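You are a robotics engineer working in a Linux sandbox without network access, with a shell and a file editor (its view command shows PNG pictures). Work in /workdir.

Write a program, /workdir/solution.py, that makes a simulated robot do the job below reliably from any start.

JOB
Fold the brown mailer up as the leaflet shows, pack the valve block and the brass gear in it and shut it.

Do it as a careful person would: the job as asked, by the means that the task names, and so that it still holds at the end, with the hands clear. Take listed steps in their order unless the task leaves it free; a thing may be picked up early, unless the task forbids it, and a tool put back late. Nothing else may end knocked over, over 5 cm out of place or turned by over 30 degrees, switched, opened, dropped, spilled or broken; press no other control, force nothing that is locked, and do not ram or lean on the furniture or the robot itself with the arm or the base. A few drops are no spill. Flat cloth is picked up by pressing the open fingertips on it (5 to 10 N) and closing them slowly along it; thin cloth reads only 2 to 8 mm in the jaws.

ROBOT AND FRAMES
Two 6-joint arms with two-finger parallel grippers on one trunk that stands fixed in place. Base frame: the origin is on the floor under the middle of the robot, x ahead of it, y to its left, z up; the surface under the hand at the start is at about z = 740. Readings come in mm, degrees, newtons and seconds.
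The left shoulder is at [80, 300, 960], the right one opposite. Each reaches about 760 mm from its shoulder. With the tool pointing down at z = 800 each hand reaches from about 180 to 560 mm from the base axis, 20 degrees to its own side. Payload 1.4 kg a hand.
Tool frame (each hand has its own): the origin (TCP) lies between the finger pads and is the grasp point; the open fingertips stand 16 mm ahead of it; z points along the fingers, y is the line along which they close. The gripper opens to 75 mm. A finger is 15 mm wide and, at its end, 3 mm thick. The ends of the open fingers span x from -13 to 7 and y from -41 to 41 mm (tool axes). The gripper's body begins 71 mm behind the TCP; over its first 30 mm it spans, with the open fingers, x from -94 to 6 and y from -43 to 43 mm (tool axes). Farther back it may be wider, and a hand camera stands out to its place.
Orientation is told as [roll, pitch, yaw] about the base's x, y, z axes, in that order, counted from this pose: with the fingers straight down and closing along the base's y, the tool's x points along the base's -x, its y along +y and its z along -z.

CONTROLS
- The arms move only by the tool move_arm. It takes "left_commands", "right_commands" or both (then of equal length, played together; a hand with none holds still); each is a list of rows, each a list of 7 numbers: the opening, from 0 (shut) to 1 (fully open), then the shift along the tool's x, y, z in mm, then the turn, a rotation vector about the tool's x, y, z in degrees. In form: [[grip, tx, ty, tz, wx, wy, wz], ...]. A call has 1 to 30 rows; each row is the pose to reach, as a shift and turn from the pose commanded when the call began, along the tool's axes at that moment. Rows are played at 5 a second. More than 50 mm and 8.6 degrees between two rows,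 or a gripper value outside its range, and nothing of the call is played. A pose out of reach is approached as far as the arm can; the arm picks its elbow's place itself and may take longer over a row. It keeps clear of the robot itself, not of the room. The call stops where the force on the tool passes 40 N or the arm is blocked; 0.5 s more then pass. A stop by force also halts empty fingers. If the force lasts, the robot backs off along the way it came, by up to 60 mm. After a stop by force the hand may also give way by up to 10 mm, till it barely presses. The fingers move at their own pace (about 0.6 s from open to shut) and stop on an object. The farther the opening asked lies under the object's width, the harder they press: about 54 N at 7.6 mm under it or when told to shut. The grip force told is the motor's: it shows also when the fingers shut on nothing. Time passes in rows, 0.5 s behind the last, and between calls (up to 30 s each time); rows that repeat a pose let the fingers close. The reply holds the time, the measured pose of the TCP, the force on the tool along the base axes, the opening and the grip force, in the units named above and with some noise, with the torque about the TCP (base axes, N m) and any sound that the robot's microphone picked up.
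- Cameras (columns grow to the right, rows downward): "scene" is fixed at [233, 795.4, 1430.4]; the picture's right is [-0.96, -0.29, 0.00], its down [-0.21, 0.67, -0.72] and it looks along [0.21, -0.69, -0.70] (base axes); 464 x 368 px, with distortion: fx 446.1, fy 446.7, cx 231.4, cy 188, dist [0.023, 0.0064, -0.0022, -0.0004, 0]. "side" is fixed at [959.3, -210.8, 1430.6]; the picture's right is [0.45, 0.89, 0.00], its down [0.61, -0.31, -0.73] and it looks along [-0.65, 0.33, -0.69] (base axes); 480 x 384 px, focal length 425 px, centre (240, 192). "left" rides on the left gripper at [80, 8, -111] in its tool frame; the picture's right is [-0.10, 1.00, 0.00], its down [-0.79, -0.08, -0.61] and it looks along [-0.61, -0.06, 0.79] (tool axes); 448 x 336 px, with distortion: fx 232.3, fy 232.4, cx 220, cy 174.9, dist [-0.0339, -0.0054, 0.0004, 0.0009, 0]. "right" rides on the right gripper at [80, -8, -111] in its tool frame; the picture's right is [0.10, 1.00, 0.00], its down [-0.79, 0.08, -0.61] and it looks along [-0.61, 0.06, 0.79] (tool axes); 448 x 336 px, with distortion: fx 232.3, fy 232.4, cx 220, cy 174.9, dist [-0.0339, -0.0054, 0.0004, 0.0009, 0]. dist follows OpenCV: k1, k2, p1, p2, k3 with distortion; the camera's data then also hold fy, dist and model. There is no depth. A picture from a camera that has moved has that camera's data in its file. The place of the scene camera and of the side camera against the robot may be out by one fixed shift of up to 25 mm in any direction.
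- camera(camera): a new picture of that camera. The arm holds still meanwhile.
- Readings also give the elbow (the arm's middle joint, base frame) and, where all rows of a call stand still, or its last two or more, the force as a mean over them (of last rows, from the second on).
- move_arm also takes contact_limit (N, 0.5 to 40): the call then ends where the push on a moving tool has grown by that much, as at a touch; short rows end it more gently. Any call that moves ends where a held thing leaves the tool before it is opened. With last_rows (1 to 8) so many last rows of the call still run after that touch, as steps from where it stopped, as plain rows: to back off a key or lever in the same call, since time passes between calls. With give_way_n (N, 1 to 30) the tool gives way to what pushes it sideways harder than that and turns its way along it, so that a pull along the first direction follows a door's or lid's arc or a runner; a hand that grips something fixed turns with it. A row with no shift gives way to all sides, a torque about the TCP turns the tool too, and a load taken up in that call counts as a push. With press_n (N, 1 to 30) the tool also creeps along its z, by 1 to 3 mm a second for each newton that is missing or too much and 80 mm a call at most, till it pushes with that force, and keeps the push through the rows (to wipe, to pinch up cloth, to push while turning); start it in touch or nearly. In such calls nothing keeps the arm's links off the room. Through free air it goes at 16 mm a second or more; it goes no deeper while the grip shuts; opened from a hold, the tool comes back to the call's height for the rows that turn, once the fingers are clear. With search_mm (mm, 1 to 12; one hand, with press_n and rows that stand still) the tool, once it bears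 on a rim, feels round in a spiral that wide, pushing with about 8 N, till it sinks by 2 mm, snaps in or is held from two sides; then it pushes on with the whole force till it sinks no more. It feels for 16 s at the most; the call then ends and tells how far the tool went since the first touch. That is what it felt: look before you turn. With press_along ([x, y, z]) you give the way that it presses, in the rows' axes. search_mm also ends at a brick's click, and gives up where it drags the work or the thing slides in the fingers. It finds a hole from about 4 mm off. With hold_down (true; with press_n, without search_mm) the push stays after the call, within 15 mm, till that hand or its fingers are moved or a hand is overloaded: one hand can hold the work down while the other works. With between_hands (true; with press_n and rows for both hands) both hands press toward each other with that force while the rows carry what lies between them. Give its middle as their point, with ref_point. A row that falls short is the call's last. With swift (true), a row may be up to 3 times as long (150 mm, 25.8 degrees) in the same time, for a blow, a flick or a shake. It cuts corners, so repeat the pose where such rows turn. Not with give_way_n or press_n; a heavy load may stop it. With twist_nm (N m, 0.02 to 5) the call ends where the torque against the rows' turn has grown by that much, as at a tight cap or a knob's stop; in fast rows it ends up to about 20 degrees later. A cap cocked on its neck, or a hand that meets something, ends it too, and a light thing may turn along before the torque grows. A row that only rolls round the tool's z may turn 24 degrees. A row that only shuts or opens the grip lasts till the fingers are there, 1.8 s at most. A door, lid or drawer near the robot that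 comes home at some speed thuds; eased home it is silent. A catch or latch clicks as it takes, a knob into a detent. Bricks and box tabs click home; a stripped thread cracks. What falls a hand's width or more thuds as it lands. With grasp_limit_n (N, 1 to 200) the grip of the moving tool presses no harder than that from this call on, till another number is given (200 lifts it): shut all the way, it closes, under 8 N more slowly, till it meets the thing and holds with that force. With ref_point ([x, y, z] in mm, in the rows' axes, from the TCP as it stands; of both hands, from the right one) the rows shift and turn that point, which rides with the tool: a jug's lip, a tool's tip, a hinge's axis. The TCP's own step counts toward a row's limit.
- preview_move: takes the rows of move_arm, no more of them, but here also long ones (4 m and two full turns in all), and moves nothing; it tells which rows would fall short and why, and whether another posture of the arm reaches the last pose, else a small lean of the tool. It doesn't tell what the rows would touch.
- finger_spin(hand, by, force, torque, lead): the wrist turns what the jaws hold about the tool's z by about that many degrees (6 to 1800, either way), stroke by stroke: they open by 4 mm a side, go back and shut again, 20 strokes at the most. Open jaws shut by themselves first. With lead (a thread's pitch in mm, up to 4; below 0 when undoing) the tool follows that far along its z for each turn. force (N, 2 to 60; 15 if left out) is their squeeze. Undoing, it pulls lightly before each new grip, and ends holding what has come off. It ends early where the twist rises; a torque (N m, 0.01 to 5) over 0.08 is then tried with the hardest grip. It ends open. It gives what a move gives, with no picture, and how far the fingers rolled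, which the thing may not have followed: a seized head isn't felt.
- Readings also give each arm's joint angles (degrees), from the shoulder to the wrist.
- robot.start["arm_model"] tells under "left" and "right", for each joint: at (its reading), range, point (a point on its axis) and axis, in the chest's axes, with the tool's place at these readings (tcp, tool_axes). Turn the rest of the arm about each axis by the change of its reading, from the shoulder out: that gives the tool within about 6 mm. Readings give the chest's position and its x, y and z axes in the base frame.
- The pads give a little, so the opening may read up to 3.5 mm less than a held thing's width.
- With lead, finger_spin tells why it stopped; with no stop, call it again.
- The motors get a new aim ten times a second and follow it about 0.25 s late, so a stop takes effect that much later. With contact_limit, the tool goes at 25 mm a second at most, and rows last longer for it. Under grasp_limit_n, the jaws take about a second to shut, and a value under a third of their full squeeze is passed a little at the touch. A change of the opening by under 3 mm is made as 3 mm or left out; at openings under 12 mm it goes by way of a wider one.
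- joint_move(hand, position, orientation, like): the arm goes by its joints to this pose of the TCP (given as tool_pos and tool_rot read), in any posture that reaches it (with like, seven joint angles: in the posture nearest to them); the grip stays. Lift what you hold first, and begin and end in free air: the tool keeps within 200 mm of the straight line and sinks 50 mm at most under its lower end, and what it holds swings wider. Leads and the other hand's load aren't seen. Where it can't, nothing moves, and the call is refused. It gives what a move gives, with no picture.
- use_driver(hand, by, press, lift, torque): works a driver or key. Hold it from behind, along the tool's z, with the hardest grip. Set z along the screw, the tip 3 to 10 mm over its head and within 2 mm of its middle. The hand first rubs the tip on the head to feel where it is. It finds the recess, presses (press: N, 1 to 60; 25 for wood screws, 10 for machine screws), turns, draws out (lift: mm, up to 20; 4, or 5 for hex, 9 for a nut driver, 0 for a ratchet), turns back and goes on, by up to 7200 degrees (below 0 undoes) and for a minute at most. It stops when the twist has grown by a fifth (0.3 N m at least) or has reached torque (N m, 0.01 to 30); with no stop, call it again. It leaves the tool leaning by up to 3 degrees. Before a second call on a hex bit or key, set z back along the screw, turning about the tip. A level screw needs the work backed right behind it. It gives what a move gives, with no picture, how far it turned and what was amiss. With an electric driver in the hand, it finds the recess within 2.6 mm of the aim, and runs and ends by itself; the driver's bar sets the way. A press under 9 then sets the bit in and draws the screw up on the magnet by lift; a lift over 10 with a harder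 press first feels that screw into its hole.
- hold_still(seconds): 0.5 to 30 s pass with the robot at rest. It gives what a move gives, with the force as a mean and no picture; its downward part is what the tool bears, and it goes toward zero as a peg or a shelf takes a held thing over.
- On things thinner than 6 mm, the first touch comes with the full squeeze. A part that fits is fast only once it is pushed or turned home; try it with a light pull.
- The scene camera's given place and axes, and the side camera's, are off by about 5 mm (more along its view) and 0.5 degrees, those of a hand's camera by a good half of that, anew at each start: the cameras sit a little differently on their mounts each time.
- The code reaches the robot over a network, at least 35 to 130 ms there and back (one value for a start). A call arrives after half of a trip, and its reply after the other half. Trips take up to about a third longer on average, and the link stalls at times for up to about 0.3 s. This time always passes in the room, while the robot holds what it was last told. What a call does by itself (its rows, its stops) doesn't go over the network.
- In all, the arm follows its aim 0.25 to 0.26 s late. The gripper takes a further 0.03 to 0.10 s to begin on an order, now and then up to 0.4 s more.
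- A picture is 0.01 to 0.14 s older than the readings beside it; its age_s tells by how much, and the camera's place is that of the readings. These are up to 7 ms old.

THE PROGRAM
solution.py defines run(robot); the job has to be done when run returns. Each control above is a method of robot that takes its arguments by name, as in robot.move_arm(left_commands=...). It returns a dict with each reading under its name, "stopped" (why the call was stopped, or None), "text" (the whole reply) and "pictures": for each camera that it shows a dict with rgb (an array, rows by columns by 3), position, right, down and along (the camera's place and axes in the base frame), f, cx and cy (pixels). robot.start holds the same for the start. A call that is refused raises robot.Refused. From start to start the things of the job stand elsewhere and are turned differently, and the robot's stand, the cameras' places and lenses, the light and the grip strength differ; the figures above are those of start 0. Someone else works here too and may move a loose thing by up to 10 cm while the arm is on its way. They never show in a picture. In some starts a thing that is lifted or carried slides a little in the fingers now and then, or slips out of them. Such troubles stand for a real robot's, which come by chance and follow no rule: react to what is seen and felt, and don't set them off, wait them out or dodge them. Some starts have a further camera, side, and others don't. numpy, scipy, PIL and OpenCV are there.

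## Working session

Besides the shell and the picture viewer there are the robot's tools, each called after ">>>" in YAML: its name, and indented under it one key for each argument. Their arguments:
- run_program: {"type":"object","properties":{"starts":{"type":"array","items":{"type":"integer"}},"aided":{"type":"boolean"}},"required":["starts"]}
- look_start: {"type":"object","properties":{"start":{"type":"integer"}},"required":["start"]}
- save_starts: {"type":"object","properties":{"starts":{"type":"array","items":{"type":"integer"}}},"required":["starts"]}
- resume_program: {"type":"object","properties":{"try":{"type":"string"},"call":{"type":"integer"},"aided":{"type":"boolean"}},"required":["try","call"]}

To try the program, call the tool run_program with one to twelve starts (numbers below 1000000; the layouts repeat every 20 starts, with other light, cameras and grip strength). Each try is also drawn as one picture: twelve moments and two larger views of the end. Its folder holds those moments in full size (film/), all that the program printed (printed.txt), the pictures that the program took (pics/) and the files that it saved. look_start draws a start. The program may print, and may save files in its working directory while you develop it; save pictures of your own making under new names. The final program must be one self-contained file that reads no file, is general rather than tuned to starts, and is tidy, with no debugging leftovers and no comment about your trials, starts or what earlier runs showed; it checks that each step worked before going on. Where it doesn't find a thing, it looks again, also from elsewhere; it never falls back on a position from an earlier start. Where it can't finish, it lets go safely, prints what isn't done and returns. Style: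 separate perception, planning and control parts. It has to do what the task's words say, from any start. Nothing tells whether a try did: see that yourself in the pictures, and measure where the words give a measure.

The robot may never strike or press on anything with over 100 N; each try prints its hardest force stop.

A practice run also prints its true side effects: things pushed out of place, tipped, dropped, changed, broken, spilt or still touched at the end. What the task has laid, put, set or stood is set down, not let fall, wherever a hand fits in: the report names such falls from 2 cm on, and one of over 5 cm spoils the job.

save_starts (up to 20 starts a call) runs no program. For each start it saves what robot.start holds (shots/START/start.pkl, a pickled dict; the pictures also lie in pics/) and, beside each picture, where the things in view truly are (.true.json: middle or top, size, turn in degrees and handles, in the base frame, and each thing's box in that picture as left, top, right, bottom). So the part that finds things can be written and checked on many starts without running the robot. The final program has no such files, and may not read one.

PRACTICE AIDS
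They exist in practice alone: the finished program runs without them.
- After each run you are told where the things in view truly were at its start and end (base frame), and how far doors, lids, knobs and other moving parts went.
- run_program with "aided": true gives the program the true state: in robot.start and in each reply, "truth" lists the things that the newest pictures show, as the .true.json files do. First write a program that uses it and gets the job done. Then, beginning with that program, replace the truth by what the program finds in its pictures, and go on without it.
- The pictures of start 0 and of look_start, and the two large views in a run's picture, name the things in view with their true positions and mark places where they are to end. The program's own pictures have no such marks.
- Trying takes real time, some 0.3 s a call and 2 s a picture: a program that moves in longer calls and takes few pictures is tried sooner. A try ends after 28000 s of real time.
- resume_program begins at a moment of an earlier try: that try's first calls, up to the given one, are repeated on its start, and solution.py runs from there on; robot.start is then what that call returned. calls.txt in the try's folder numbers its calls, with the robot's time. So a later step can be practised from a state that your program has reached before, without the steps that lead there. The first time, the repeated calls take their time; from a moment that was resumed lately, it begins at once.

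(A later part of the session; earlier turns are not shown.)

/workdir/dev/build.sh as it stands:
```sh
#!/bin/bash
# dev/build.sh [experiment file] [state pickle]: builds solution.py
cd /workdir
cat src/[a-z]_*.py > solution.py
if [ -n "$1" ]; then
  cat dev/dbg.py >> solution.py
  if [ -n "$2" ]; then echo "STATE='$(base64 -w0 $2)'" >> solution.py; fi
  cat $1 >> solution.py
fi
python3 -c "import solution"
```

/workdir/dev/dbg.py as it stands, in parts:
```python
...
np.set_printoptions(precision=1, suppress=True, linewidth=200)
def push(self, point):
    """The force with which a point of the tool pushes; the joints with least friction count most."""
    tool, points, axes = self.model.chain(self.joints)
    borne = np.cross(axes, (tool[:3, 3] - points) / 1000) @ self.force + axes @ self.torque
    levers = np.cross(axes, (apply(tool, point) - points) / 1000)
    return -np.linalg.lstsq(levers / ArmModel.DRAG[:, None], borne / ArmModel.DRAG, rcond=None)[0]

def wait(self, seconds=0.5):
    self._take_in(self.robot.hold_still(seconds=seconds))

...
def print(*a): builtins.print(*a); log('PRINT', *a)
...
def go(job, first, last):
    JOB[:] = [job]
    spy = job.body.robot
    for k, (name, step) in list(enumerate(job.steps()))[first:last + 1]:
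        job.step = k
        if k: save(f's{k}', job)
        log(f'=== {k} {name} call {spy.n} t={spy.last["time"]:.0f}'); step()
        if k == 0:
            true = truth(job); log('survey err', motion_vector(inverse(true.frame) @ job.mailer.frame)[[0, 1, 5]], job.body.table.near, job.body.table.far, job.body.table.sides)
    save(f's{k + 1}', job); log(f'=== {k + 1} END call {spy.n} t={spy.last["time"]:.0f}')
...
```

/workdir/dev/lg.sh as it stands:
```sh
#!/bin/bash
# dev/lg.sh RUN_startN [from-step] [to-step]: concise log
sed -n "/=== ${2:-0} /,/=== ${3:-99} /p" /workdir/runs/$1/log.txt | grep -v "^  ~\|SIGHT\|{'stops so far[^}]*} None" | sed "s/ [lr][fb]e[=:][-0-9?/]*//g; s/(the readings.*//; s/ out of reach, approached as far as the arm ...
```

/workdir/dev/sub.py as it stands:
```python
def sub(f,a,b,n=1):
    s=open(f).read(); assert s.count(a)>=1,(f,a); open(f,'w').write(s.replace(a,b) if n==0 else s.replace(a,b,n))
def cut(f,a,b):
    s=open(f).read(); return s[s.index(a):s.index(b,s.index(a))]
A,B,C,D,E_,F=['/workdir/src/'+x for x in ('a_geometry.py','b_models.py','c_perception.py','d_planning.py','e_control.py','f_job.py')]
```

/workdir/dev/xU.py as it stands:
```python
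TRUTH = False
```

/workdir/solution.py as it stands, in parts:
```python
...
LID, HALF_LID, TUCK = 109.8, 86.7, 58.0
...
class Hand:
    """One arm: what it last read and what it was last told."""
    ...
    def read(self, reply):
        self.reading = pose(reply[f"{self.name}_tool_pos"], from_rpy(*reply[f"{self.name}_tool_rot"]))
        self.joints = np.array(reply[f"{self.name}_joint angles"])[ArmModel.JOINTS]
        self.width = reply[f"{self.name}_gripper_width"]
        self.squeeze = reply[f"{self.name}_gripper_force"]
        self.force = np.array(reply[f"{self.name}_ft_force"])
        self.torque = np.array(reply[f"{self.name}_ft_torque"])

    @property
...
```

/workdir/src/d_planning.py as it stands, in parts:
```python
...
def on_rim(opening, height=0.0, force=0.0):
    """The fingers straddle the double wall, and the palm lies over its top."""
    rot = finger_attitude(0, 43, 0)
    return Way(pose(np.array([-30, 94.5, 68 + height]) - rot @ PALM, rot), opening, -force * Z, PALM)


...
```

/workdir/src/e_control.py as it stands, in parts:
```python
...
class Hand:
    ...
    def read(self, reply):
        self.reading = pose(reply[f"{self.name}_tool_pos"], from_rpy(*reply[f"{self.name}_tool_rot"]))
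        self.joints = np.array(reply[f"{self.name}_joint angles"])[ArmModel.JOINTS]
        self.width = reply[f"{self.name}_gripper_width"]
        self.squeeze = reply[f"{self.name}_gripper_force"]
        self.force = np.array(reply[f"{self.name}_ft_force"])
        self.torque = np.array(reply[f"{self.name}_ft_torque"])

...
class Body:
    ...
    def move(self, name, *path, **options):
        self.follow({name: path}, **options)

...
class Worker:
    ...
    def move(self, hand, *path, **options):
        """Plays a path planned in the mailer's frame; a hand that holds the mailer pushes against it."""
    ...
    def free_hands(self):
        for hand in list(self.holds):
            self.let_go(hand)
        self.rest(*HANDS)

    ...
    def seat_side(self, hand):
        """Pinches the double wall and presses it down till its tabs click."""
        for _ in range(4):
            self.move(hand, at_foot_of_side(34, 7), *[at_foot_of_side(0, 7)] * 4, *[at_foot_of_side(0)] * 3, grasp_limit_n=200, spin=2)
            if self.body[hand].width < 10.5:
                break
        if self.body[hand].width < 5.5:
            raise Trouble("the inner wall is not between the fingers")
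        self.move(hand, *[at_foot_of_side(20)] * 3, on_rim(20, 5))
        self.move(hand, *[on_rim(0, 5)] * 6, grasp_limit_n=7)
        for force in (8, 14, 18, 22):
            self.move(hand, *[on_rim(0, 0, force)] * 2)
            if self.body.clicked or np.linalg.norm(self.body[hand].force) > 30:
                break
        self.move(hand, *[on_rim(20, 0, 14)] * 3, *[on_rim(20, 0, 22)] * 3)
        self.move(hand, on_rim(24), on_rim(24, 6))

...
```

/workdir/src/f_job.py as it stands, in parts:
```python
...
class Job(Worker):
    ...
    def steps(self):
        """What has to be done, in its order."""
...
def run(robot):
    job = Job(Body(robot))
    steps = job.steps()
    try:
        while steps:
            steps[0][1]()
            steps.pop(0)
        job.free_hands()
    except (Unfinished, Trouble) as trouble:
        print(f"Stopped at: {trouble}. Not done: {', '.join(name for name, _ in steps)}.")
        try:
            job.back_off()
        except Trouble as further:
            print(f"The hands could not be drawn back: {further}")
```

```bash
cd /workdir && python3 - <<'E'
exec(open('dev/sub.py').read())
sub(E_,"self.move(hand, *[on_rim(20, 0, 14)] * 3, *[on_rim(20, 0, 22)] * 3)","self.move(hand, on_rim(0, 0, 8), *[on_rim(20, 0, 8)] * 3, *[on_rim(20, 0, 22)] * 3)")
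sub(F,"""            steps[0][1]()
            steps.pop(0)
        job.free_hands()
""","""            steps[0][1]()
            job.free_hands()
            steps.pop(0)
""")
sub('dev/dbg.py',"""t={spy.last["time"]:.0f}'); step()""","""t={spy.last["time"]:.0f}'); step(); job.free_hands()""")
E
grep -H "PRINT.*\(gear\|block\)" runs/08[5-9]*/log.txt runs/09*/log.txt runs/100*/log.txt | sed 's/runs\///; s/log.txt:PRINT//; s/; the commanded.*//' | cut -c1-150; grep -H "EXTRA.*\(put_in\|put_aside\|take\|set_down\)" runs/08[5-9]*/log.txt runs/09*/log.txt runs/100*/log.txt | sed 's/runs\///; s/log.txt://; s/; the commanded.*//' | cut -c1-190
```

```text
085_start12/ setting the valve block aside: stopped in row 6 (left hand): the held thing left the tool
085_start18/ packing the brass gear: stopped in row 7 (right hand): the held thing left the tool
085_start7/ setting the brass gear aside: the brass gear has been moved
091_start19/ packing the brass gear: stopped in row 5 (right hand): the force on the tool passed its limit at 51 N (the readings are from after the st
091_start9/ packing the brass gear: the brass gear has been moved
095_start13/ setting the brass gear aside: the brass gear has been moved
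095_start15/ packing the valve block: stopped in row 5 (left hand): the held thing left the tool
095_start16/ setting the brass gear aside: the brass gear has been moved
095_start17/ setting the brass gear aside: stopped in row 6 (right hand): the held thing left the tool
095_start17/ setting the brass gear aside: the brass gear has been moved
095_start4/ setting the valve block aside: the valve block is not in the fingers
100_start18/ packing the brass gear: the brass gear has been moved
085_start12/  #51 EXTRA set_aside:1767>put_aside:1538 {} stopped in row 6 (left hand): the held thing left the tool
085_start18/  #454 EXTRA act:1801>put_in:1547 {'heard': 'thud'} stopped in row 7 (right hand): the held thing left the tool
085_start5/  #406 EXTRA put_in:1543>take:1518 {'stops so far': '1, the hardest at 40 N'} None
085_start5/  #407 EXTRA put_in:1543>take:1521 {'stops so far': '1, the hardest at 40 N'} None
085_start5/  #408 EXTRA act:1801>put_in:1546 {'stops so far': '1, the hardest at 40 N'} None
085_start5/  #409 EXTRA act:1801>put_in:1547 {'stops so far': '1, the hardest at 40 N'} None
085_start5/  #410 EXTRA act:1801>put_in:1548 {'stops so far': '1, the hardest at 40 N'} None
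085_start5/  #411 EXTRA put_in:1549>set_down:1531 {'stops so far': '1, the hardest at 40 N'} None
085_start5/  #412 EXTRA put_in:1549>set_down:1533 {'stops so far': '1, the hardest at 40 N'} None
085_start5/  #413 EXTRA put_in:1549>set_down:1534 {'stops so far': '1, the hardest at 40 N'} None
085_start5/  #434 EXTRA put_aside:1537>take:1518 {'stops so far': '1, the hardest at 40 N'} None
085_start5/  #435 EXTRA put_aside:1537>take:1521 {'stops so far': '1, the hardest at 40 N'} None
085_start5/  #436 EXTRA set_aside:1767>put_aside:1538 {'stops so far': '1, the hardest at 40 N'} None
085_start5/  #437 EXTRA put_aside:1539>set_down:1531 {'stops so far': '1, the hardest at 40 N'} None
085_start5/  #438 EXTRA put_aside:1539>set_down:1533 {'stops so far': '1, the hardest at 40 N'} None
085_start5/  #439 EXTRA put_aside:1539>set_down:1534 {'stops so far': '1, the hardest at 40 N'} None
085_start5/  #455 EXTRA put_in:1543>take:1518 {'stops so far': '1, the hardest at 40 N'} None
085_start5/  #456 EXTRA put_in:1543>take:1521 {'stops so far': '1, the hardest at 40 N'} None
085_start5/  #457 EXTRA act:1801>put_in:1546 {'stops so far': '1, the hardest at 40 N'} None
085_start5/  #458 EXTRA act:1801>put_in:1547 {'stops so far': '1, the hardest at 40 N'} None
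085_start5/  #459 EXTRA act:1801>put_in:1548 {'stops so far': '1, the hardest at 40 N'} None
085_start5/  #460 EXTRA put_in:1549>set_down:1531 {'stops so far': '1, the hardest at 40 N'} None
085_start5/  #461 EXTRA put_in:1549>set_down:1533 {'stops so far': '1, the hardest at 40 N'} None
085_start5/  #462 EXTRA put_in:1549>set_down:1534 {'stops so far': '1, the hardest at 40 N'} None
085_start9/  #518 EXTRA put_in:1543>take:1518 {'stops so far': '1, the hardest at 47 N'} None
085_start9/  #519 EXTRA put_in:1543>take:1521 {'stops so far': '1, the hardest at 47 N'} None
085_start9/  #520 EXTRA act:1801>put_in:1546 {'stops so far': '1, the hardest at 47 N'} None
085_start9/  #521 EXTRA act:1801>put_in:1547 {'stops so far': '1, the hardest at 47 N'} None
085_start9/  #522 EXTRA act:1801>put_in:1548 {'stops so far': '1, the hardest at 47 N'} None
085_start9/  #523 EXTRA put_in:1549>set_down:1531 {'stops so far': '1, the hardest at 47 N'} None
085_start9/  #524 EXTRA put_in:1549>set_down:1533 {'stops so far': '1, the hardest at 47 N'} None
085_start9/  #525 EXTRA put_in:1549>set_down:1534 {'stops so far': '1, the hardest at 47 N'} None
095_start15/  #567 EXTRA act:1870>put_in:1605 {} stopped in row 5 (left hand): the held thing left the tool
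095_start17/  #72 EXTRA set_aside:1836>put_aside:1597 {} stopped in row 6 (right hand): the held thing left the tool
```

```bash
cd /workdir && awk '$1>=449 && $1<=456' runs/085_start18/trace.txt | cut -c1-170; W=140 dev/lg.sh 085_start18 10 11;  awk '$1>=563 && $1<=569' runs/095_start15/trace.txt | cut -c1-170; ls runs/085_start18; cat runs/085_start18/printed.txt | tail -5; grep -n "def share_in_box" -A22 src/c_perception.py; grep -n "class Item" -A32 src/b_models.py
```

```text
449 straddle:1511 r at=67,-397,5 err=-1.4,0.0,-0.2 ff=0,0,0 P=3,-1,-1 F=4 w=75
451 take:1518 r at=67,-397,5 err=0.1,0.6,-0.2 ff=0,0,0 P=2,1,-3 F=4 w=47
452 take:1521 r at=67,-397,27 err=-3.1,-0.1,-1.5 ff=0,0,0 P=0,-1,4 F=4 w=47 >> bgz=768
453 put_in:1546 r at=-6,-205,33 err=-2.4,1.9,-0.3 ff=0,0,0 P=1,1,3 F=4 w=47 >> bgx=357 bgy=-198 bgz=775
454 put_in:1547 r at=-2,-32,94 err=-1.3,-55.2,2.2 ff=0,0,0 P=1,-0,-0 F=0 w=0 >> bgy=-135 bgz=748
455 back_off:1373 r at=-3,-87,97 err=0.0,0.0,0.0 ff=0,0,0 P=1,-0,-0 F=1 w=0
456 back_off:1373 r at=-44,-87,164 err=4.4,3.2,0.3 ff=0,0,0 P=-1,0,2 F=3 w=0
=== 10 gear call 445 t=1004
  #454 EXTRA act:1801>put_in:1547 {'heard': 'thud'} stopped in row 7 (right hand): the held thing left the tool; the commanded pose is now t
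PRINT packing the brass gear: stopped in row 7 (right hand): the held thing left the tool; the commanded pose is now the measured one
#467 t=1036 SEE23 374.4 3.4 y-1.5 t0  | err [-0.2  1.6  0. ] lr:80/90 li:110/90 rr:74/90 ri:120/89 0.56 2s
#472 PEEK right valve block 0.00 [ 94.4 478.2   8. ] brass gear 0.00 [ -13.8 -138.8    8. ]
#477 PEEK left valve block 0.00 [ 94.4 478.2   8. ] brass gear 0.06 [ -13.8 -138.8    8. ]
#500 t=1084 SEE24 375.4 7.6 y-0.8 t0  | err [-0.6  0.6 -0.2] lr:77/90 li:113/90 rr:74/90 ri:118/90 0.58 1s
#505 PEEK right valve block 0.00 [ 99.2 472.8   8. ] brass gear 0.98 [ -7.9 -39.7  11. ]
=== 11 valve block call 505 t=1092
563 reach_for:1822 l at=44,396,5 err=-0.3,-0.6,-0.2 ff=0,0,0 P=3,-1,-2 F=4 w=64
565 take:1577 l at=44,396,5 err=0.7,-0.1,-0.4 ff=0,0,0 P=3,1,-2 F=4 w=36
566 take:1580 l at=44,396,27 err=0.5,0.0,-1.4 ff=0,0,0 P=-1,-1,4 F=4 w=36 >> vbz=769
567 put_in:1605 l at=-7,205,33 err=28.7,107.3,-6.7 ff=0,0,0 P=1,1,0 F=1 w=0 >> vbx=417 vby=367 vbz=748
568 back_off:1424 l at=22,312,26 err=-0.0,-0.1,-0.0 ff=0,0,0 P=-0,0,1 F=1 w=0 | r at=-77,-296,184 err=0.5,0.1,1.2 ff=0,0,0 P=-0,-0,0 F=0 w=0
569 edge_away:1417 l at=22,312,26 err=-0.0,-0.1,-0.0 ff=0,0,0 P=-1,1,1 F=1 w=0
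calls.txt
cases.pkl
film
film.png
items.pkl
log.txt
pics
printed.txt
s1.pkl
s10.pkl
s11.pkl
s12.pkl
s13.pkl
s14.pkl
s15.pkl
s2.pkl
s3.pkl
s4.pkl
s5.pkl
s6.pkl
s7.pkl
s8.pkl
s9.pkl
solution.py
trace.txt
packing the brass gear: stopped in row 7 (right hand): the held thing left the tool; the commanded pose is now the measured one
361.6 -5.2 y-2.6 t0 L=91? T=88?
236:def share_in_box(view, item, frame):
237-    """How much of an item's top a view from above shows between the walls of the box."""
238-    spots = np.stack(np.meshgrid(np.arange(-54, 55), np.arange(-88, 89), [CARD + ITEM_HEIGHT]), -1)[:, :, 0]
239-    shown, seen = view.sample(_coloured(view, item, 1.8).astype(np.uint8), view.project(apply(frame, spots))[0])
240-    top = cv2.contourArea(cv2.convexHull(item.corners[:, :2].astype(np.float32)))
241-    return cv2.medianBlur(shown * seen, 5).sum() / top
242-
243-
244-def _overlap(view, item, frame, hull):
245-    """Shared over joint area of a blob's hull and the item's silhouette."""
246-    shape = cv2.convexHull(view.project(apply(frame, item.corners))[0].astype(np.float32))
247-    shared = cv2.intersectConvexConvex(shape, hull)[0]
248-    return shared / (cv2.contourArea(shape) + cv2.contourArea(hull) - shared)
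249-
250-
251-def find_item(view, item, table):
252-    """The item's frame, or None, and how well its shape fits there (1 at best)."""
253-    coloured = _coloured(view, item, 1)
254-    glaring = (view.rgb[..., :2].min(2) > 240) & (view.cardness < 0.3) & (view.hidden == 0)
255-    count, labels = cv2.connectedComponents(cv2.morphologyEx((coloured | glaring).astype(np.uint8), cv2.MORPH_CLOSE, np.ones((3, 3))))
256-    best = None, 0.0
257-    for label in np.flatnonzero(np.bincount(labels[coloured], minlength=count)[1:] > 25) + 1:
258-        blob = (labels == label).astype(np.uint8)
98:class Item(NamedTuple):
99-    """A thing to pack. Its frame lies under its middle, with x along its length."""
100-    name: str
101-    corners: np.ndarray
102-    width: float
103-    round: bool
104-    hue: tuple  # weights for a pixel's tint; the sum passes 1 where the pixel shows the item
105-    spot: tuple  # its place in the mailer
106-
107-    @property
108-    def radius(self):
109-        return np.linalg.norm(self.corners[:, :2], axis=1).max()
110-
111-
112-ITEM_HEIGHT = 16.5
113-BLOCK = Item("valve block", _cuboid((-40, 40), (-18, 18), (0, ITEM_HEIGHT)), 36, False, (3.6, -3.6), (1, 32))
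114-GEAR = Item("brass gear", np.array([(24 * cos(a), 24 * sin(a), z) for a in range(0, 360, 30) for z in (0, ITEM_HEIGHT)]),
115-            47, True, (-3.5, 7), (2, -32))
116-
117-
118-class ArmModel:
119-    """Forward and inverse kinematics of one arm."""
120-
121-    JOINTS = [0, 1, 3, 4, 5, 6]
122-    STIFFNESS = np.array([200, 190, 200, 14.5, 14.5, 6.5])  # N m / rad, motors and links together
123-    DRAG = np.array([0.6, 1.6, 1.3, 0.22, 0.22, 0.08])  # N m of friction
124-    FRICTION = np.array([0.05, 0.22, 0.16, 0.6, 0.65, 0.55])  # degrees by which a moving joint trails
125-
126-    def __init__(self, model, chest):
127-        self.at, self.range, points, axes = (np.array(model[k], float)[self.JOINTS]
128-                                             for k in ("at", "range", "point", "axis"))
129-        self.points, self.axes = points + chest, unit(axes)
130-        self.tool = pose(np.add(model["tcp"], chest), nearest_rotation(np.array(model["tool_axes"]).T))
```

```bash
cd /workdir && python3 - <<'E'
exec(open('dev/sub.py').read())
sub(B,"    DRAG = np.array([0.6, 1.6, 1.3, 0.22, 0.22, 0.08])  # N m of friction\n","")
sub('dev/dbg.py',"def push(self, point):","ArmModel.DRAG = np.array([0.6, 1.6, 1.3, 0.22, 0.22, 0.08])\ndef push(self, point):")
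E
dev/build.sh && cat > dev/unused.py <<'E'
import ast,re,collections
src=open('/workdir/solution.py').read(); t=ast.parse(src)
loads=collections.Counter()
for n in ast.walk(t):
    if isinstance(n,ast.Name) and isinstance(n.ctx,ast.Load): loads[n.id]+=1
    if isinstance(n,ast.Attribute) and isinstance(n.ctx,ast.Load): loads[n.attr]+=1
for n in ast.walk(t):
    if isinstance(n,(ast.FunctionDef,ast.ClassDef)) and not loads[n.name] and not n.name.startswith('__'): print('def',n.name,n.lineno)
    if isinstance(n,ast.Name) and isinstance(n.ctx,ast.Store) and not loads[n.id] and n.id!='_': print('var',n.id,n.lineno)
    if isinstance(n,ast.Attribute) and isinstance(n.ctx,ast.Store) and not loads[n.attr]: print('attr',n.attr,n.lineno)
    if isinstance(n,(ast.Import,ast.ImportFrom)):
        for a in n.names:
            if not loads[a.asname or a.name]: print('import',a.name)
    if isinstance(n,ast.FunctionDef):
        used={m.id for m in ast.walk(n) if isinstance(m,ast.Name) and isinstance(m.ctx,ast.Load)}
        for a in n.args.args:
            if a.arg not in used and a.arg!='self': print('arg',n.name,a.arg)
        for m in ast.walk(n):
            if isinstance(m,ast.Name) and isinstance(m.ctx,ast.Store) and m.id not in used and m.id!='_': print('local',n.name,m.id)
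print('long lines',sum(len(l)>140 for l in src.split('\n')), max(map(len,src.split('\n'))))
E
python3 dev/unused.py; cat src/a_geometry.py | head -40
```

```text
def run 2090
var TUCK 124
attr squeeze 1237
attr torque 1239
long lines 2 145
"""Fold a roll-end mailer, pack a valve block and a brass gear in it and shut it."""
import re
from contextlib import suppress
from itertools import product
from typing import NamedTuple

import cv2
import numpy as np
from scipy.optimize import least_squares, minimize
from scipy.spatial.transform import Rotation

# ======================================================================
# Geometry: poses are 4 x 4 matrices; lengths are in mm, angles in degrees
# ======================================================================

HANDS = ("left", "right")
SIDE = {"left": 1, "right": -1}
OTHER = {"left": "right", "right": "left"}
X, Y, Z = np.eye(3)
POINTING_DOWN = np.diag([-1.0, 1.0, -1.0])


def cos(a):
    return np.cos(np.radians(a))


def sin(a):
    return np.sin(np.radians(a))


def unit(v):
    v = np.asarray(v, float)
    return v / np.maximum(np.linalg.norm(v, axis=-1, keepdims=True), 1e-9)


def turn(axis, angle):
    """Rotation matrix about a unit axis."""
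    x, y, z = axis
    k = np.array([[0, -z, y], [z, 0, -x], [-y, x, 0]])
    return np.eye(3) + sin(angle) * k + (1 - cos(angle)) * k @ k
```

```bash
cd /workdir && sed -n 1,96p src/b_models.py
```

```text
# ======================================================================
# Models of the mailer and of the robot
# ======================================================================
# The mailer's frame lies in the middle of its floor panel, on the table:
# u (x) points to the lid, v (y) to the left, z up.

TABLE = 740.0
CARD = 3.0
HALF_DEPTH, HALF_WIDTH = 56.5, 98.2
WALL = 62.7
EAR_HINGE, EAR = 95.0, 52.0
LID, HALF_LID, TUCK = 109.8, 86.7, 58.0


def _mirrored(half):
    return half + [(u, -v) for u, v in reversed(half)]


def _blank():
    """name -> (parent, point on the crease, crease axis, outline in the flat blank)"""
    d, top = HALF_DEPTH, HALF_DEPTH + WALL
    front = [(-110.2, 0.1), (-113, 7), (-119.9, 10), (-119.9, 95), (-d, 95)]
    tuck = [(229, 82.6), (268.5, 82.6), (276.5, 78.7), (282.5, 72.5), (286.2, 62)]
    panels = {
        "floor": (None, None, None, _mirrored([(-d, HALF_WIDTH), (d, HALF_WIDTH)])),
        "front": ("floor", (-d, 0), Y, _mirrored(front)),
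        "back": ("floor", (d, 0), -Y, _mirrored([(d, 95), (top, 95)])),
        "lid": ("back", (top, 0), -Y, _mirrored([(top, HALF_LID), (229, HALF_LID)])),
        "tuck": ("lid", (229, 0), -Y, _mirrored(tuck)),
    }
    ear = [(59.5, 95), (59.5, 147.5), (101.3, 147.5), (116.3, 122.8), (117.3, 95)]
    wing = [(121, HALF_LID), (124.2, 100), (135.2, 115.8), (149.2, 128.8), (169.2, 141.2), (204.5, 141.2), (222.6, HALF_LID)]
    outer = [(-58, HALF_WIDTH), (-58, 161.4), (58, 161.4), (58, HALF_WIDTH)]
    rim = [(-54.3, 161.4), (-54.3, 168.1), (54.3, 168.1), (54.3, 161.4)]
    edge = [(51.4, 229.3), (40.5, 229.3), (38, 232.3), (22, 232.3), (19.5, 229.3)]
    inner = [(-53.9, 168.1), (53.9, 168.1)] + edge + [(-u, v) for u, v in reversed(edge)]
    for hand, s in SIDE.items():
        for name, parent, hinge, outline in (
                ("front ear", "front", EAR_HINGE, [(-u, v) for u, v in ear]),
                ("back ear", "back", EAR_HINGE, ear),
                ("wing", "lid", HALF_LID, wing),
                ("outer", "floor", HALF_WIDTH, outer),
                ("rim", f"{hand} outer", 161.4, rim),
                ("inner", f"{hand} rim", 168.1, inner)):
            panels[f"{hand} {name}"] = (parent, (0, s * hinge), s * X, [(u, s * v) for u, v in outline])
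    return panels


PANELS = _blank()
SIDE_PARTS = ("outer", "rim", "inner")
CREASES = [name for name in PANELS if name != "floor"]
OUTLINES = {name: np.array([(u, v, CARD / 2) for u, v in p[3]]) for name, p in PANELS.items()}


class Mailer:
    """Where the mailer lies and how far each crease is folded; tipped, it rests on its back wall."""

    def __init__(self, frame, angles=None, tipped=False):
        self.frame, self.tipped = frame, tipped
        self.angles = dict.fromkeys(CREASES, 0.0)
        self.angles.update(angles or {})

    def folded(self, angles):
        return Mailer(self.frame, {**self.angles, **angles}, self.tipped)

    def moved(self, change):
        """change: u, v and yaw, then, if given, the angle of each crease"""
        angles = {name: self.angles[name] + more for name, more in zip(CREASES, change[3:])}
        return Mailer(self.frame @ on_table(*change[:3], 0), {**self.angles, **angles}, self.tipped)

    def crease_motion(self, name):
        _, point, axis, _ = PANELS[name]
        return pose_about(np.array([*point, CARD / 2]), turn(axis, self.angles[name]))

    def panel_poses(self):
        """name -> motion that takes the flat blank's points of that panel to the base frame"""
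        poses = {"floor": self.frame @ inverse(self.crease_motion("back")) if self.tipped else self.frame}
        for name in CREASES:
            poses[name] = poses[PANELS[name][0]] @ self.crease_motion(name)
        return poses

    def stacked(self):
        return np.array(list(self.panel_poses().values()))

    def outlines(self):
        """name -> corners of that panel in the base frame"""
        return {name: apply(m, OUTLINES[name]) for name, m in self.panel_poses().items()}

    def height(self, panel):
        """How far a panel reaches up from the table."""
        return self.outlines()[panel][:, 2].max() - TABLE


def _cuboid(x, y, z):
    return np.array([(a, b, c) for a in x for b in y for c in z], float)
```

```bash
cd /workdir && python3 - <<'E'
exec(open('dev/sub.py').read())
sub(B,"LID, HALF_LID, TUCK = 109.8, 86.7, 58.0","LID, HALF_LID = 109.8, 86.7")
sub(E_,"""        self.squeeze = reply[f"{self.name}_gripper_force"]\n""","")
sub(E_,"""        self.torque = np.array(reply[f"{self.name}_ft_torque"])\n""","")
sub('dev/dbg.py',"def wait(self, seconds=0.5):","""_read = Hand.read
def _read_more(self, reply):
    _read(self, reply); self.squeeze, self.torque = reply[f"{self.name}_gripper_force"], np.array(reply[f"{self.name}_ft_torque"])
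Hand.read = _read_more
def wait(self, seconds=0.5):""")
E
dev/build.sh && python3 dev/unused.py; awk 'length>140' solution.py; dev/build.sh dev/xU.py
```

```text
def run 2088
long lines 2 145
    return FRONT.on_pad(angle, **more) if angle < 85 else FRONT.on_face(angle, np.interp(angle, (110, 140), (45, 50)), 0.7 * WALL_MOMENT, **more)
            return item.name in self.brought and any(share_in_box(self.look_into_box(hand), item, self.mailer.frame) > 0.2 for hand in hands)
```

>>> run_program:
  starts: [21,25,26,27,28,31,33,34,36,39]
  aided: true

```text
start 21: the program ran to its end; ended at 1180 s after 554 calls; force stops 0; side effects: none; picture: runs/101_start21/film.png
truly, at the start (base frame, mm): brown mailer middle [341.0, -38.0, 741.0], turned -72.0 degrees; valve block middle [483.0, 294.0, 748.0], turned -80.0 degrees; brown mailer inside top [344.0, -37.0, 743.0], turned -72.0 degrees; brass gear middle [524.0, -240.0, 748.0], turned 171.0 degrees; brown mailer right inner wall middle [402.0, -227.0, 741.0], turned to 0.0 degrees (shut 90.0, open 0.0); brown mailer left inner wall middle [279.0, 151.0, 741.0], turned to 0.0 degrees (shut 90.0, open 0.0); brown mailer right wall top middle [391.0, -195.0, 741.0], turned to 0.0 degrees (shut 90.0, open 0.0); brown mailer right front ear middle [295.0, -179.0, 741.0], turned to -0.0 degrees (shut 90.0, open 0.0); brown mailer left wall top middle [290.0, 119.0, 741.0], turned to 0.0 degrees (shut 90.0, open 0.0); brown mailer right outer wall middle [381.0, -162.0, 741.0], turned to -0.0 degrees (shut 90.0, open 0.0); brown mailer left outer wall middle [301.0, 86.0, 741.0], turned to -0.0 degrees (shut 90.0, open 0.0)
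truly, at the end (base frame, mm): brown mailer middle [366.0, -3.0, 741.0], turned -85.0 degrees; valve block middle [364.0, 30.0, 751.0], turned 5.0 degrees; brown mailer inside top [370.0, -2.0, 743.0], turned -85.0 degrees; brass gear middle [365.0, -36.0, 751.0], turned 147.0 degrees; brown mailer left wall top middle [358.0, 92.0, 804.0], turned to 90.6 degrees (shut 90.0, open 0.0); brown mailer right wall top middle [375.0, -98.0, 804.0], turned to 91.1 degrees (shut 90.0, open 0.0); brown mailer right front ear middle [343.0, -100.0, 772.0], turned to 89.5 degrees (shut 90.0, open 0.0); brown mailer left outer wall middle [357.0, 95.0, 773.0], turned to 89.6 degrees (shut 90.0, open 0.0); brown mailer right outer wall middle [375.0, -101.0, 773.0], turned to 89.6 degrees (shut 90.0, open 0.0); brown mailer left front ear middle [326.0, 89.0, 772.0], turned to 89.5 degrees (shut 90.0, open 0.0); brown mailer left inner wall middle [358.0, 88.0, 773.0], turned to 88.8 degrees (shut 90.0, open 0.0); brown mailer left lid wing middle [359.0, 84.0, 779.0], turned to 89.7 degrees (shut 90.0, open 0.0); brown mailer right inner wall middle [375.0, -94.0, 773.0], turned to 88.2 degrees (shut 90.0, open 0.0); brown mailer right lid wing middle [375.0, -90.0, 779.0], turned to 89.5 degrees (shut 90.0, open 0.0); brown mailer left back ear middle [388.0, 95.0, 771.0], turned to 89.5 degrees (shut 90.0, open 0.0); brown mailer right back ear middle [406.0, -95.0, 771.0], turned to 89.5 degrees (shut 90.0, open 0.0)
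truly, parts that move: brown mailer right inner wall turns from 90 (shut) to 0 (open) degrees: 0 at the start, 0 to 107.4 on the way, 88.2 at the end; brown mailer left inner wall turns from 90 (shut) to 0 (open) degrees: 0 at the start, 0 to 106.9 on the way, 88.8 at the end; brown mailer right wall top turns from 90 (shut) to 0 (open) degrees: 0 at the start, 0 to 97.4 on the way, 91.1 at the end; brown mailer right front ear turns from 90 (shut) to 0 (open) degrees: -0 at the start, -74.2 to 172 on the way, 89.5 at the end; brown mailer left wall top turns from 90 (shut) to 0 (open) degrees: 0 at the start, 0 to 98.4 on the way, 90.6 at the end; brown mailer right outer wall turns from 90 (shut) to 0 (open) degrees: -0 at the start, -0 to 90.4 on the way, 89.6 at the end; brown mailer left outer wall turns from 90 (shut) to 0 (open) degrees: -0 at the start, -0 to 90.4 on the way, 89.6 at the end; brown mailer left back ear turns from 90 (shut) to 0 (open) degrees: 0 at the start, 0 to 160.5 on the way, 89.5 at the end
366.2 -3.0 y5.2 t0 L=91? T=88?

start 25: the program ran to its end; ended at 1178 s after 560 calls; force stops 0; side effects: none; picture: runs/101_start25/film.png
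truly, at the start (base frame, mm): brown mailer middle [380.0, 133.0, 741.0], turned -96.0 degrees; valve block middle [459.0, 413.0, 748.0], turned 98.0 degrees; brown mailer inside top [384.0, 133.0, 743.0], turned -96.0 degrees; brass gear middle [537.0, -122.0, 748.0], turned -171.0 degrees; brown mailer left inner wall middle [402.0, 331.0, 741.0], turned to 0.0 degrees (shut 90.0, open 0.0); brown mailer left wall top middle [399.0, 297.0, 741.0], turned to 0.0 degrees (shut 90.0, open 0.0); brown mailer left front ear middle [307.0, 262.0, 741.0], turned to -0.0 degrees (shut 90.0, open 0.0); brown mailer left outer wall middle [395.0, 263.0, 741.0], turned to -0.0 degrees (shut 90.0, open 0.0); brown mailer right inner wall middle [359.0, -64.0, 741.0], turned to 0.0 degrees (shut 90.0, open 0.0); brown mailer right wall top middle [362.0, -30.0, 741.0], turned to 0.0 degrees (shut 90.0, open 0.0)
truly, at the end (base frame, mm): brown mailer middle [380.0, 3.0, 741.0], turned -89.0 degrees; valve block middle [378.0, 39.0, 751.0], turned -179.0 degrees; brown mailer left wall top middle [378.0, 98.0, 805.0], turned to 89.7 degrees (shut 90.0, open 0.0); brown mailer right wall top middle [382.0, -92.0, 804.0], turned to 91.0 degrees (shut 90.0, open 0.0); brown mailer left front ear middle [346.0, 98.0, 772.0], turned to 89.5 degrees (shut 90.0, open 0.0); brown mailer left outer wall middle [378.0, 102.0, 773.0], turned to 89.6 degrees (shut 90.0, open 0.0); brown mailer right outer wall middle [382.0, -95.0, 773.0], turned to 89.6 degrees (shut 90.0, open 0.0); brown mailer left inner wall middle [378.0, 94.0, 774.0], turned to 89.7 degrees (shut 90.0, open 0.0); brown mailer left lid wing middle [379.0, 90.0, 779.0], turned to 89.1 degrees (shut 90.0, open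 0.0); brown mailer right inner wall middle [382.0, -88.0, 773.0], turned to 88.4 degrees (shut 90.0, open 0.0); brown mailer right lid wing middle [382.0, -84.0, 779.0], turned to 89.8 degrees (shut 90.0, open 0.0); brown mailer left back ear middle [408.0, 99.0, 771.0], turned to 89.5 degrees (shut 90.0, open 0.0); brown mailer right back ear middle [412.0, -91.0, 771.0], turned to 89.5 degrees (shut 90.0, open 0.0); brown mailer lid middle [380.0, 3.0, 802.0], turned to 91.1 degrees (shut 90.0, open 0.0); brown mailer front wall middle [323.0, 2.0, 773.0], turned to 89.2 degrees (shut 90.0, open 0.0); brown mailer tuck flap middle [326.0, 2.0, 772.0], turned to 88.5 degrees (shut 90.0, open 0.0)
truly, parts that move: brown mailer left inner wall turns from 90 (shut) to 0 (open) degrees: 0 at the start, 0 to 108.6 on the way, 89.7 at the end; brown mailer left wall top turns from 90 (shut) to 0 (open) degrees: 0 at the start, 0 to 98.3 on the way, 89.7 at the end; brown mailer left front ear turns from 90 (shut) to 0 (open) degrees: -0 at the start, -69.7 to 172 on the way, 89.5 at the end; brown mailer left outer wall turns from 90 (shut) to 0 (open) degrees: -0 at the start, -0 to 90.4 on the way, 89.6 at the end; brown mailer right inner wall turns from 90 (shut) to 0 (open) degrees: 0 at the start, 0 to 107.1 on the way, 88.4 at the end; brown mailer right wall top turns from 90 (shut) to 0 (open) degrees: 0 at the start, 0 to 96.6 on the way, 91 at the end; brown mailer front wall turns from 90 (shut) to 0 (open) degrees: 0 at the start, 0 to 158.7 on the way, 89.2 at the end; brown mailer left back ear turns from 90 (shut) to 0 (open) degrees: 0 at the start, 0 to 158.2 on the way, 89.5 at the end
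379.8 3.0 y1.1 t0 L=91 T=88

start 26: the program ran to its end; ended at 1240 s after 583 calls; force stops 0; side effects: none; picture: runs/101_start26/film.png
truly, at the start (base frame, mm): brown mailer middle [320.0, -43.0, 741.0], turned -105.0 degrees; valve block middle [473.0, 177.0, 748.0], turned -116.0 degrees; brown mailer inside top [324.0, -44.0, 743.0], turned -105.0 degrees; brass gear middle [479.0, -339.0, 748.0], turned -164.0 degrees; brown mailer left front ear middle [268.0, 96.0, 741.0], turned to -0.0 degrees (shut 90.0, open 0.0); brown mailer front wall middle [236.0, -19.0, 741.0], turned to 0.0 degrees (shut 90.0, open 0.0); brown mailer left outer wall middle [355.0, 83.0, 741.0], turned to -0.0 degrees (shut 90.0, open 0.0); brown mailer left wall top middle [364.0, 116.0, 741.0], turned to 0.0 degrees (shut 90.0, open 0.0); brown mailer left inner wall middle [373.0, 149.0, 741.0], turned to 0.0 degrees (shut 90.0, open 0.0); brown mailer left back ear middle [435.0, 50.0, 741.0], turned to 0.0 degrees (shut 90.0, open 0.0); brown mailer right wall top middle [276.0, -202.0, 741.0], turned to 0.0 degrees (shut 90.0, open 0.0); brown mailer right back ear middle [372.0, -181.0, 741.0], turned to 0.0 degrees (shut 90.0, open 0.0); brown mailer right inner wall middle [267.0, -235.0, 741.0], turned to 0.0 degrees (shut 90.0, open 0.0); brown mailer back wall middle [405.0, -66.0, 741.0], turned to -0.0 degrees (shut 90.0, open 0.0); brown mailer right outer wall middle [286.0, -168.0, 741.0], turned to -0.0 degrees (shut 90.0, open 0.0); brown mailer right front ear middle [205.0, -135.0, 741.0], turned to -0.0 degrees (shut 90.0, open 0.0)
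truly, at the end (base frame, mm): brown mailer middle [372.0, 3.0, 741.0], turned -85.0 degrees; valve block middle [366.0, 35.0, 751.0], turned -175.0 degrees; brown mailer inside top [376.0, 3.0, 743.0], turned -85.0 degrees; brass gear middle [371.0, -32.0, 751.0], turned 170.0 degrees; brown mailer left wall top middle [364.0, 98.0, 805.0], turned to 90.1 degrees (shut 90.0, open 0.0); brown mailer right wall top middle [380.0, -92.0, 804.0], turned to 91.3 degrees (shut 90.0, open 0.0); brown mailer left outer wall middle [364.0, 101.0, 773.0], turned to 89.6 degrees (shut 90.0, open 0.0); brown mailer left front ear middle [333.0, 95.0, 772.0], turned to 89.5 degrees (shut 90.0, open 0.0); brown mailer left inner wall middle [365.0, 94.0, 774.0], turned to 89.2 degrees (shut 90.0, open 0.0); brown mailer left lid wing middle [366.0, 90.0, 779.0], turned to 89.4 degrees (shut 90.0, open 0.0); brown mailer right front ear middle [348.0, -95.0, 772.0], turned to 89.5 degrees (shut 90.0, open 0.0); brown mailer left back ear middle [395.0, 100.0, 771.0], turned to 89.5 degrees (shut 90.0, open 0.0); brown mailer right outer wall middle [380.0, -95.0, 773.0], turned to 89.6 degrees (shut 90.0, open 0.0); brown mailer right inner wall middle [379.0, -88.0, 773.0], turned to 88.1 degrees (shut 90.0, open 0.0); brown mailer right lid wing middle [380.0, -83.0, 779.0], turned to 92.3 degrees (shut 90.0, open 0.0); brown mailer right back ear middle [410.0, -89.0, 771.0], turned to 89.5 degrees (shut 90.0, open 0.0)
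truly, parts that move: brown mailer left front ear turns from 90 (shut) to 0 (open) degrees: -0 at the start, -68.3 to 172 on the way, 89.5 at the end; brown mailer front wall turns from 90 (shut) to 0 (open) degrees: 0 at the start, 0 to 158.4 on the way, 89.2 at the end; brown mailer left outer wall turns from 90 (shut) to 0 (open) degrees: -0 at the start, -5 to 90.4 on the way, 89.6 at the end; brown mailer left wall top turns from 90 (shut) to 0 (open) degrees: 0 at the start, 0 to 96.3 on the way, 90.1 at the end; brown mailer left inner wall turns from 90 (shut) to 0 (open) degrees: 0 at the start, 0 to 106.9 on the way, 89.2 at the end; brown mailer left back ear turns from 90 (shut) to 0 (open) degrees: 0 at the start, 0 to 159.4 on the way, 89.5 at the end; brown mailer right wall top turns from 90 (shut) to 0 (open) degrees: 0 at the start, -0.5 to 98.3 on the way, 91.3 at the end; brown mailer right back ear turns from 90 (shut) to 0 (open) degrees: 0 at the start, -0.9 to 168.7 on the way, 89.5 at the end
372.0 2.8 y4.6 t0 L=91? T=88?

start 27: the program ran to its end; ended at 1234 s after 583 calls; force stops 0; side effects: none; picture: runs/101_start27/film.png
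truly, at the start (base frame, mm): brown mailer middle [358.0, -96.0, 741.0], turned -86.0 degrees; valve block middle [484.0, 236.0, 748.0], turned 70.0 degrees; brown mailer inside top [362.0, -96.0, 743.0], turned -86.0 degrees; brass gear middle [585.0, -321.0, 748.0], turned -124.0 degrees; brown mailer left front ear middle [264.0, 18.0, 741.0], turned to -0.0 degrees (shut 90.0, open 0.0); brown mailer left wall top middle [347.0, 69.0, 741.0], turned to 0.0 degrees (shut 90.0, open 0.0); brown mailer left inner wall middle [345.0, 103.0, 741.0], turned to 0.0 degrees (shut 90.0, open 0.0); brown mailer left outer wall middle [349.0, 34.0, 741.0], turned to -0.0 degrees (shut 90.0, open 0.0); brown mailer front wall middle [271.0, -102.0, 741.0], turned to 0.0 degrees (shut 90.0, open 0.0); brown mailer left back ear middle [437.0, 30.0, 741.0], turned to 0.0 degrees (shut 90.0, open 0.0); brown mailer back wall middle [446.0, -90.0, 741.0], turned to -0.0 degrees (shut 90.0, open 0.0); brown mailer right inner wall middle [372.0, -294.0, 741.0], turned to 0.0 degrees (shut 90.0, open 0.0); brown mailer left lid wing middle [525.0, 26.0, 741.0], turned to 0.0 degrees (shut 90.0, open 0.0); brown mailer right wall top middle [370.0, -260.0, 741.0], turned to 0.0 degrees (shut 90.0, open 0.0); brown mailer right front ear middle [280.0, -221.0, 741.0], turned to -0.0 degrees (shut 90.0, open 0.0); brown mailer lid middle [532.0, -84.0, 741.0], turned to -0.0 degrees (shut 90.0, open 0.0)
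truly, at the end (base frame, mm): brown mailer middle [369.0, -4.0, 741.0], turned -87.0 degrees; valve block middle [368.0, 31.0, 751.0], turned 2.0 degrees; brown mailer inside top [373.0, -4.0, 743.0], turned -87.0 degrees; brass gear middle [368.0, -37.0, 751.0], turned -146.0 degrees; brown mailer right wall top middle [373.0, -99.0, 804.0], turned to 91.8 degrees (shut 90.0, open 0.0); brown mailer left wall top middle [364.0, 91.0, 804.0], turned to 90.9 degrees (shut 90.0, open 0.0); brown mailer right front ear middle [342.0, -101.0, 772.0], turned to 89.5 degrees (shut 90.0, open 0.0); brown mailer right outer wall middle [374.0, -102.0, 773.0], turned to 89.6 degrees (shut 90.0, open 0.0); brown mailer left outer wall middle [364.0, 94.0, 773.0], turned to 89.6 degrees (shut 90.0, open 0.0); brown mailer left front ear middle [332.0, 89.0, 772.0], turned to 89.5 degrees (shut 90.0, open 0.0); brown mailer right lid wing middle [374.0, -91.0, 779.0], turned to 89.6 degrees (shut 90.0, open 0.0); brown mailer right inner wall middle [373.0, -95.0, 773.0], turned to 87.5 degrees (shut 90.0, open 0.0); brown mailer left inner wall middle [364.0, 87.0, 773.0], turned to 88.5 degrees (shut 90.0, open 0.0); brown mailer left lid wing middle [365.0, 83.0, 779.0], turned to 89.4 degrees (shut 90.0, open 0.0); brown mailer right back ear middle [404.0, -97.0, 771.0], turned to 89.5 degrees (shut 90.0, open 0.0); brown mailer left back ear middle [395.0, 93.0, 771.0], turned to 89.5 degrees (shut 90.0, open 0.0)
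truly, parts that move: brown mailer left front ear turns from 90 (shut) to 0 (open) degrees: -0 at the start, -72.4 to 172 on the way, 89.5 at the end; brown mailer left wall top turns from 90 (shut) to 0 (open) degrees: 0 at the start, 0 to 98.5 on the way, 90.9 at the end; brown mailer left inner wall turns from 90 (shut) to 0 (open) degrees: 0 at the start, 0 to 107.3 on the way, 88.5 at the end; brown mailer left outer wall turns from 90 (shut) to 0 (open) degrees: -0 at the start, -4.4 to 90.4 on the way, 89.6 at the end; brown mailer front wall turns from 90 (shut) to 0 (open) degrees: 0 at the start, 0 to 159.6 on the way, 89.2 at the end; brown mailer left back ear turns from 90 (shut) to 0 (open) degrees: 0 at the start, 0 to 160.3 on the way, 89.5 at the end; brown mailer back wall turns from 90 (shut) to 0 (open) degrees: -0 at the start, -0 to 91.2 on the way, 91.2 at the end; brown mailer right inner wall turns from 90 (shut) to 0 (open) degrees: 0 at the start, 0 to 106.1 on the way, 87.5 at the end
setting the brass gear aside: the brass gear has been moved
368.8 -4.0 y3.0 t0 L=91? T=88?

start 28: the program ran to its end; ended at 1278 s after 621 calls; force stops 0; side effects: none; picture: runs/101_start28/film.png
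truly, at the start (base frame, mm): brown mailer middle [285.0, 58.0, 741.0], turned -87.0 degrees; valve block middle [407.0, 328.0, 748.0], turned -51.0 degrees; brown mailer inside top [289.0, 58.0, 743.0], turned -87.0 degrees; brass gear middle [493.0, -237.0, 748.0], turned -172.0 degrees; brown mailer right outer wall middle [293.0, -72.0, 741.0], turned to -0.0 degrees (shut 90.0, open 0.0); brown mailer right wall top middle [295.0, -107.0, 741.0], turned to 0.0 degrees (shut 90.0, open 0.0); brown mailer right back ear middle [379.0, -57.0, 741.0], turned to 0.0 degrees (shut 90.0, open 0.0); brown mailer right inner wall middle [297.0, -141.0, 741.0], turned to 0.0 degrees (shut 90.0, open 0.0); brown mailer left back ear middle [365.0, 183.0, 741.0], turned to 0.0 degrees (shut 90.0, open 0.0); brown mailer left inner wall middle [274.0, 257.0, 741.0], turned to 0.0 degrees (shut 90.0, open 0.0); brown mailer left wall top middle [276.0, 222.0, 741.0], turned to 0.0 degrees (shut 90.0, open 0.0); brown mailer left outer wall middle [278.0, 188.0, 741.0], turned to -0.0 degrees (shut 90.0, open 0.0); brown mailer right front ear middle [206.0, -67.0, 741.0], turned to -0.0 degrees (shut 90.0, open 0.0); brown mailer left lid wing middle [453.0, 178.0, 741.0], turned to 0.0 degrees (shut 90.0, open 0.0); brown mailer right lid wing middle [466.0, -42.0, 741.0], turned to 0.0 degrees (shut 90.0, open 0.0); brown mailer back wall middle [373.0, 63.0, 741.0], turned to -0.0 degrees (shut 90.0, open 0.0)
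truly, at the end (base frame, mm): brown mailer middle [367.0, -3.0, 741.0], turned -87.0 degrees; valve block middle [364.0, 34.0, 751.0], turned 2.0 degrees; brown mailer inside top [371.0, -3.0, 743.0], turned -87.0 degrees; brass gear middle [366.0, -35.0, 751.0], turned 164.0 degrees; brown mailer right wall top middle [371.0, -98.0, 804.0], turned to 91.1 degrees (shut 90.0, open 0.0); brown mailer left wall top middle [363.0, 92.0, 805.0], turned to 90.0 degrees (shut 90.0, open 0.0); brown mailer right front ear middle [339.0, -99.0, 772.0], turned to 89.5 degrees (shut 90.0, open 0.0); brown mailer right outer wall middle [371.0, -101.0, 773.0], turned to 89.6 degrees (shut 90.0, open 0.0); brown mailer left outer wall middle [362.0, 96.0, 773.0], turned to 89.6 degrees (shut 90.0, open 0.0); brown mailer left front ear middle [331.0, 91.0, 772.0], turned to 89.5 degrees (shut 90.0, open 0.0); brown mailer right inner wall middle [371.0, -94.0, 773.0], turned to 88.2 degrees (shut 90.0, open 0.0); brown mailer left inner wall middle [363.0, 88.0, 774.0], turned to 89.4 degrees (shut 90.0, open 0.0); brown mailer left lid wing middle [364.0, 84.0, 779.0], turned to 89.0 degrees (shut 90.0, open 0.0); brown mailer right back ear middle [402.0, -97.0, 771.0], turned to 89.5 degrees (shut 90.0, open 0.0); brown mailer left back ear middle [393.0, 94.0, 771.0], turned to 89.5 degrees (shut 90.0, open 0.0); brown mailer lid middle [367.0, -3.0, 802.0], turned to 91.1 degrees (shut 90.0, open 0.0)
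truly, parts that move: brown mailer right outer wall turns from 90 (shut) to 0 (open) degrees: -0 at the start, -0 to 90.4 on the way, 89.6 at the end; brown mailer right wall top turns from 90 (shut) to 0 (open) degrees: 0 at the start, 0 to 96.3 on the way, 91.1 at the end; brown mailer right back ear turns from 90 (shut) to 0 (open) degrees: 0 at the start, -0.8 to 169.5 on the way, 89.5 at the end; brown mailer right inner wall turns from 90 (shut) to 0 (open) degrees: 0 at the start, 0 to 107.5 on the way, 88.2 at the end; brown mailer left back ear turns from 90 (shut) to 0 (open) degrees: 0 at the start, 0 to 158.6 on the way, 89.5 at the end; brown mailer left inner wall turns from 90 (shut) to 0 (open) degrees: 0 at the start, 0 to 107.7 on the way, 89.4 at the end; brown mailer left wall top turns from 90 (shut) to 0 (open) degrees: 0 at the start, 0 to 98.1 on the way, 90 at the end; brown mailer left outer wall turns from 90 (shut) to 0 (open) degrees: -0 at the start, -4.9 to 90.4 on the way, 89.6 at the end
raising the front wall: left hand out of reach, approached as far as the arm can: row 8 (row 8: the arm would meet the other arm; short by 3.0 mm and 0.0 degrees)
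raising the front wall: left hand out of reach, approached as far as the arm can: row 8 (row 8: the arm would meet the other arm; short by 4.0 mm and 1.0 degrees)
366.6 -2.8 y2.6 t0 L=91? T=88?

start 31: the program ran to its end; ended at 1183 s after 554 calls; force stops 0; side effects: none; picture: runs/101_start31/film.png
truly, at the start (base frame, mm): brown mailer middle [317.0, 17.0, 741.0], turned -108.0 degrees; valve block middle [514.0, 364.0, 748.0], turned 73.0 degrees; brown mailer inside top [321.0, 16.0, 743.0], turned -108.0 degrees; brass gear middle [395.0, -353.0, 748.0], turned 103.0 degrees; brown mailer right back ear middle [363.0, -123.0, 741.0], turned to 0.0 degrees (shut 90.0, open 0.0); brown mailer right lid wing middle [450.0, -141.0, 741.0], turned to 0.0 degrees (shut 90.0, open 0.0); brown mailer right wall top middle [267.0, -140.0, 741.0], turned to 0.0 degrees (shut 90.0, open 0.0); brown mailer right outer wall middle [278.0, -107.0, 741.0], turned to -0.0 degrees (shut 90.0, open 0.0); brown mailer right inner wall middle [257.0, -172.0, 741.0], turned to 0.0 degrees (shut 90.0, open 0.0); brown mailer back wall middle [401.0, -10.0, 741.0], turned to -0.0 degrees (shut 90.0, open 0.0); brown mailer lid middle [483.0, -36.0, 741.0], turned to -0.0 degrees (shut 90.0, open 0.0); brown mailer right front ear middle [198.0, -71.0, 741.0], turned to -0.0 degrees (shut 90.0, open 0.0); brown mailer tuck flap middle [562.0, -61.0, 741.0], turned to -0.0 degrees (shut 90.0, open 0.0); brown mailer front wall middle [234.0, 44.0, 741.0], turned to 0.0 degrees (shut 90.0, open 0.0); brown mailer left back ear middle [436.0, 105.0, 741.0], turned to 0.0 degrees (shut 90.0, open 0.0); brown mailer left lid wing middle [517.0, 69.0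, 741.0], turned to 0.0 degrees (shut 90.0, open 0.0)
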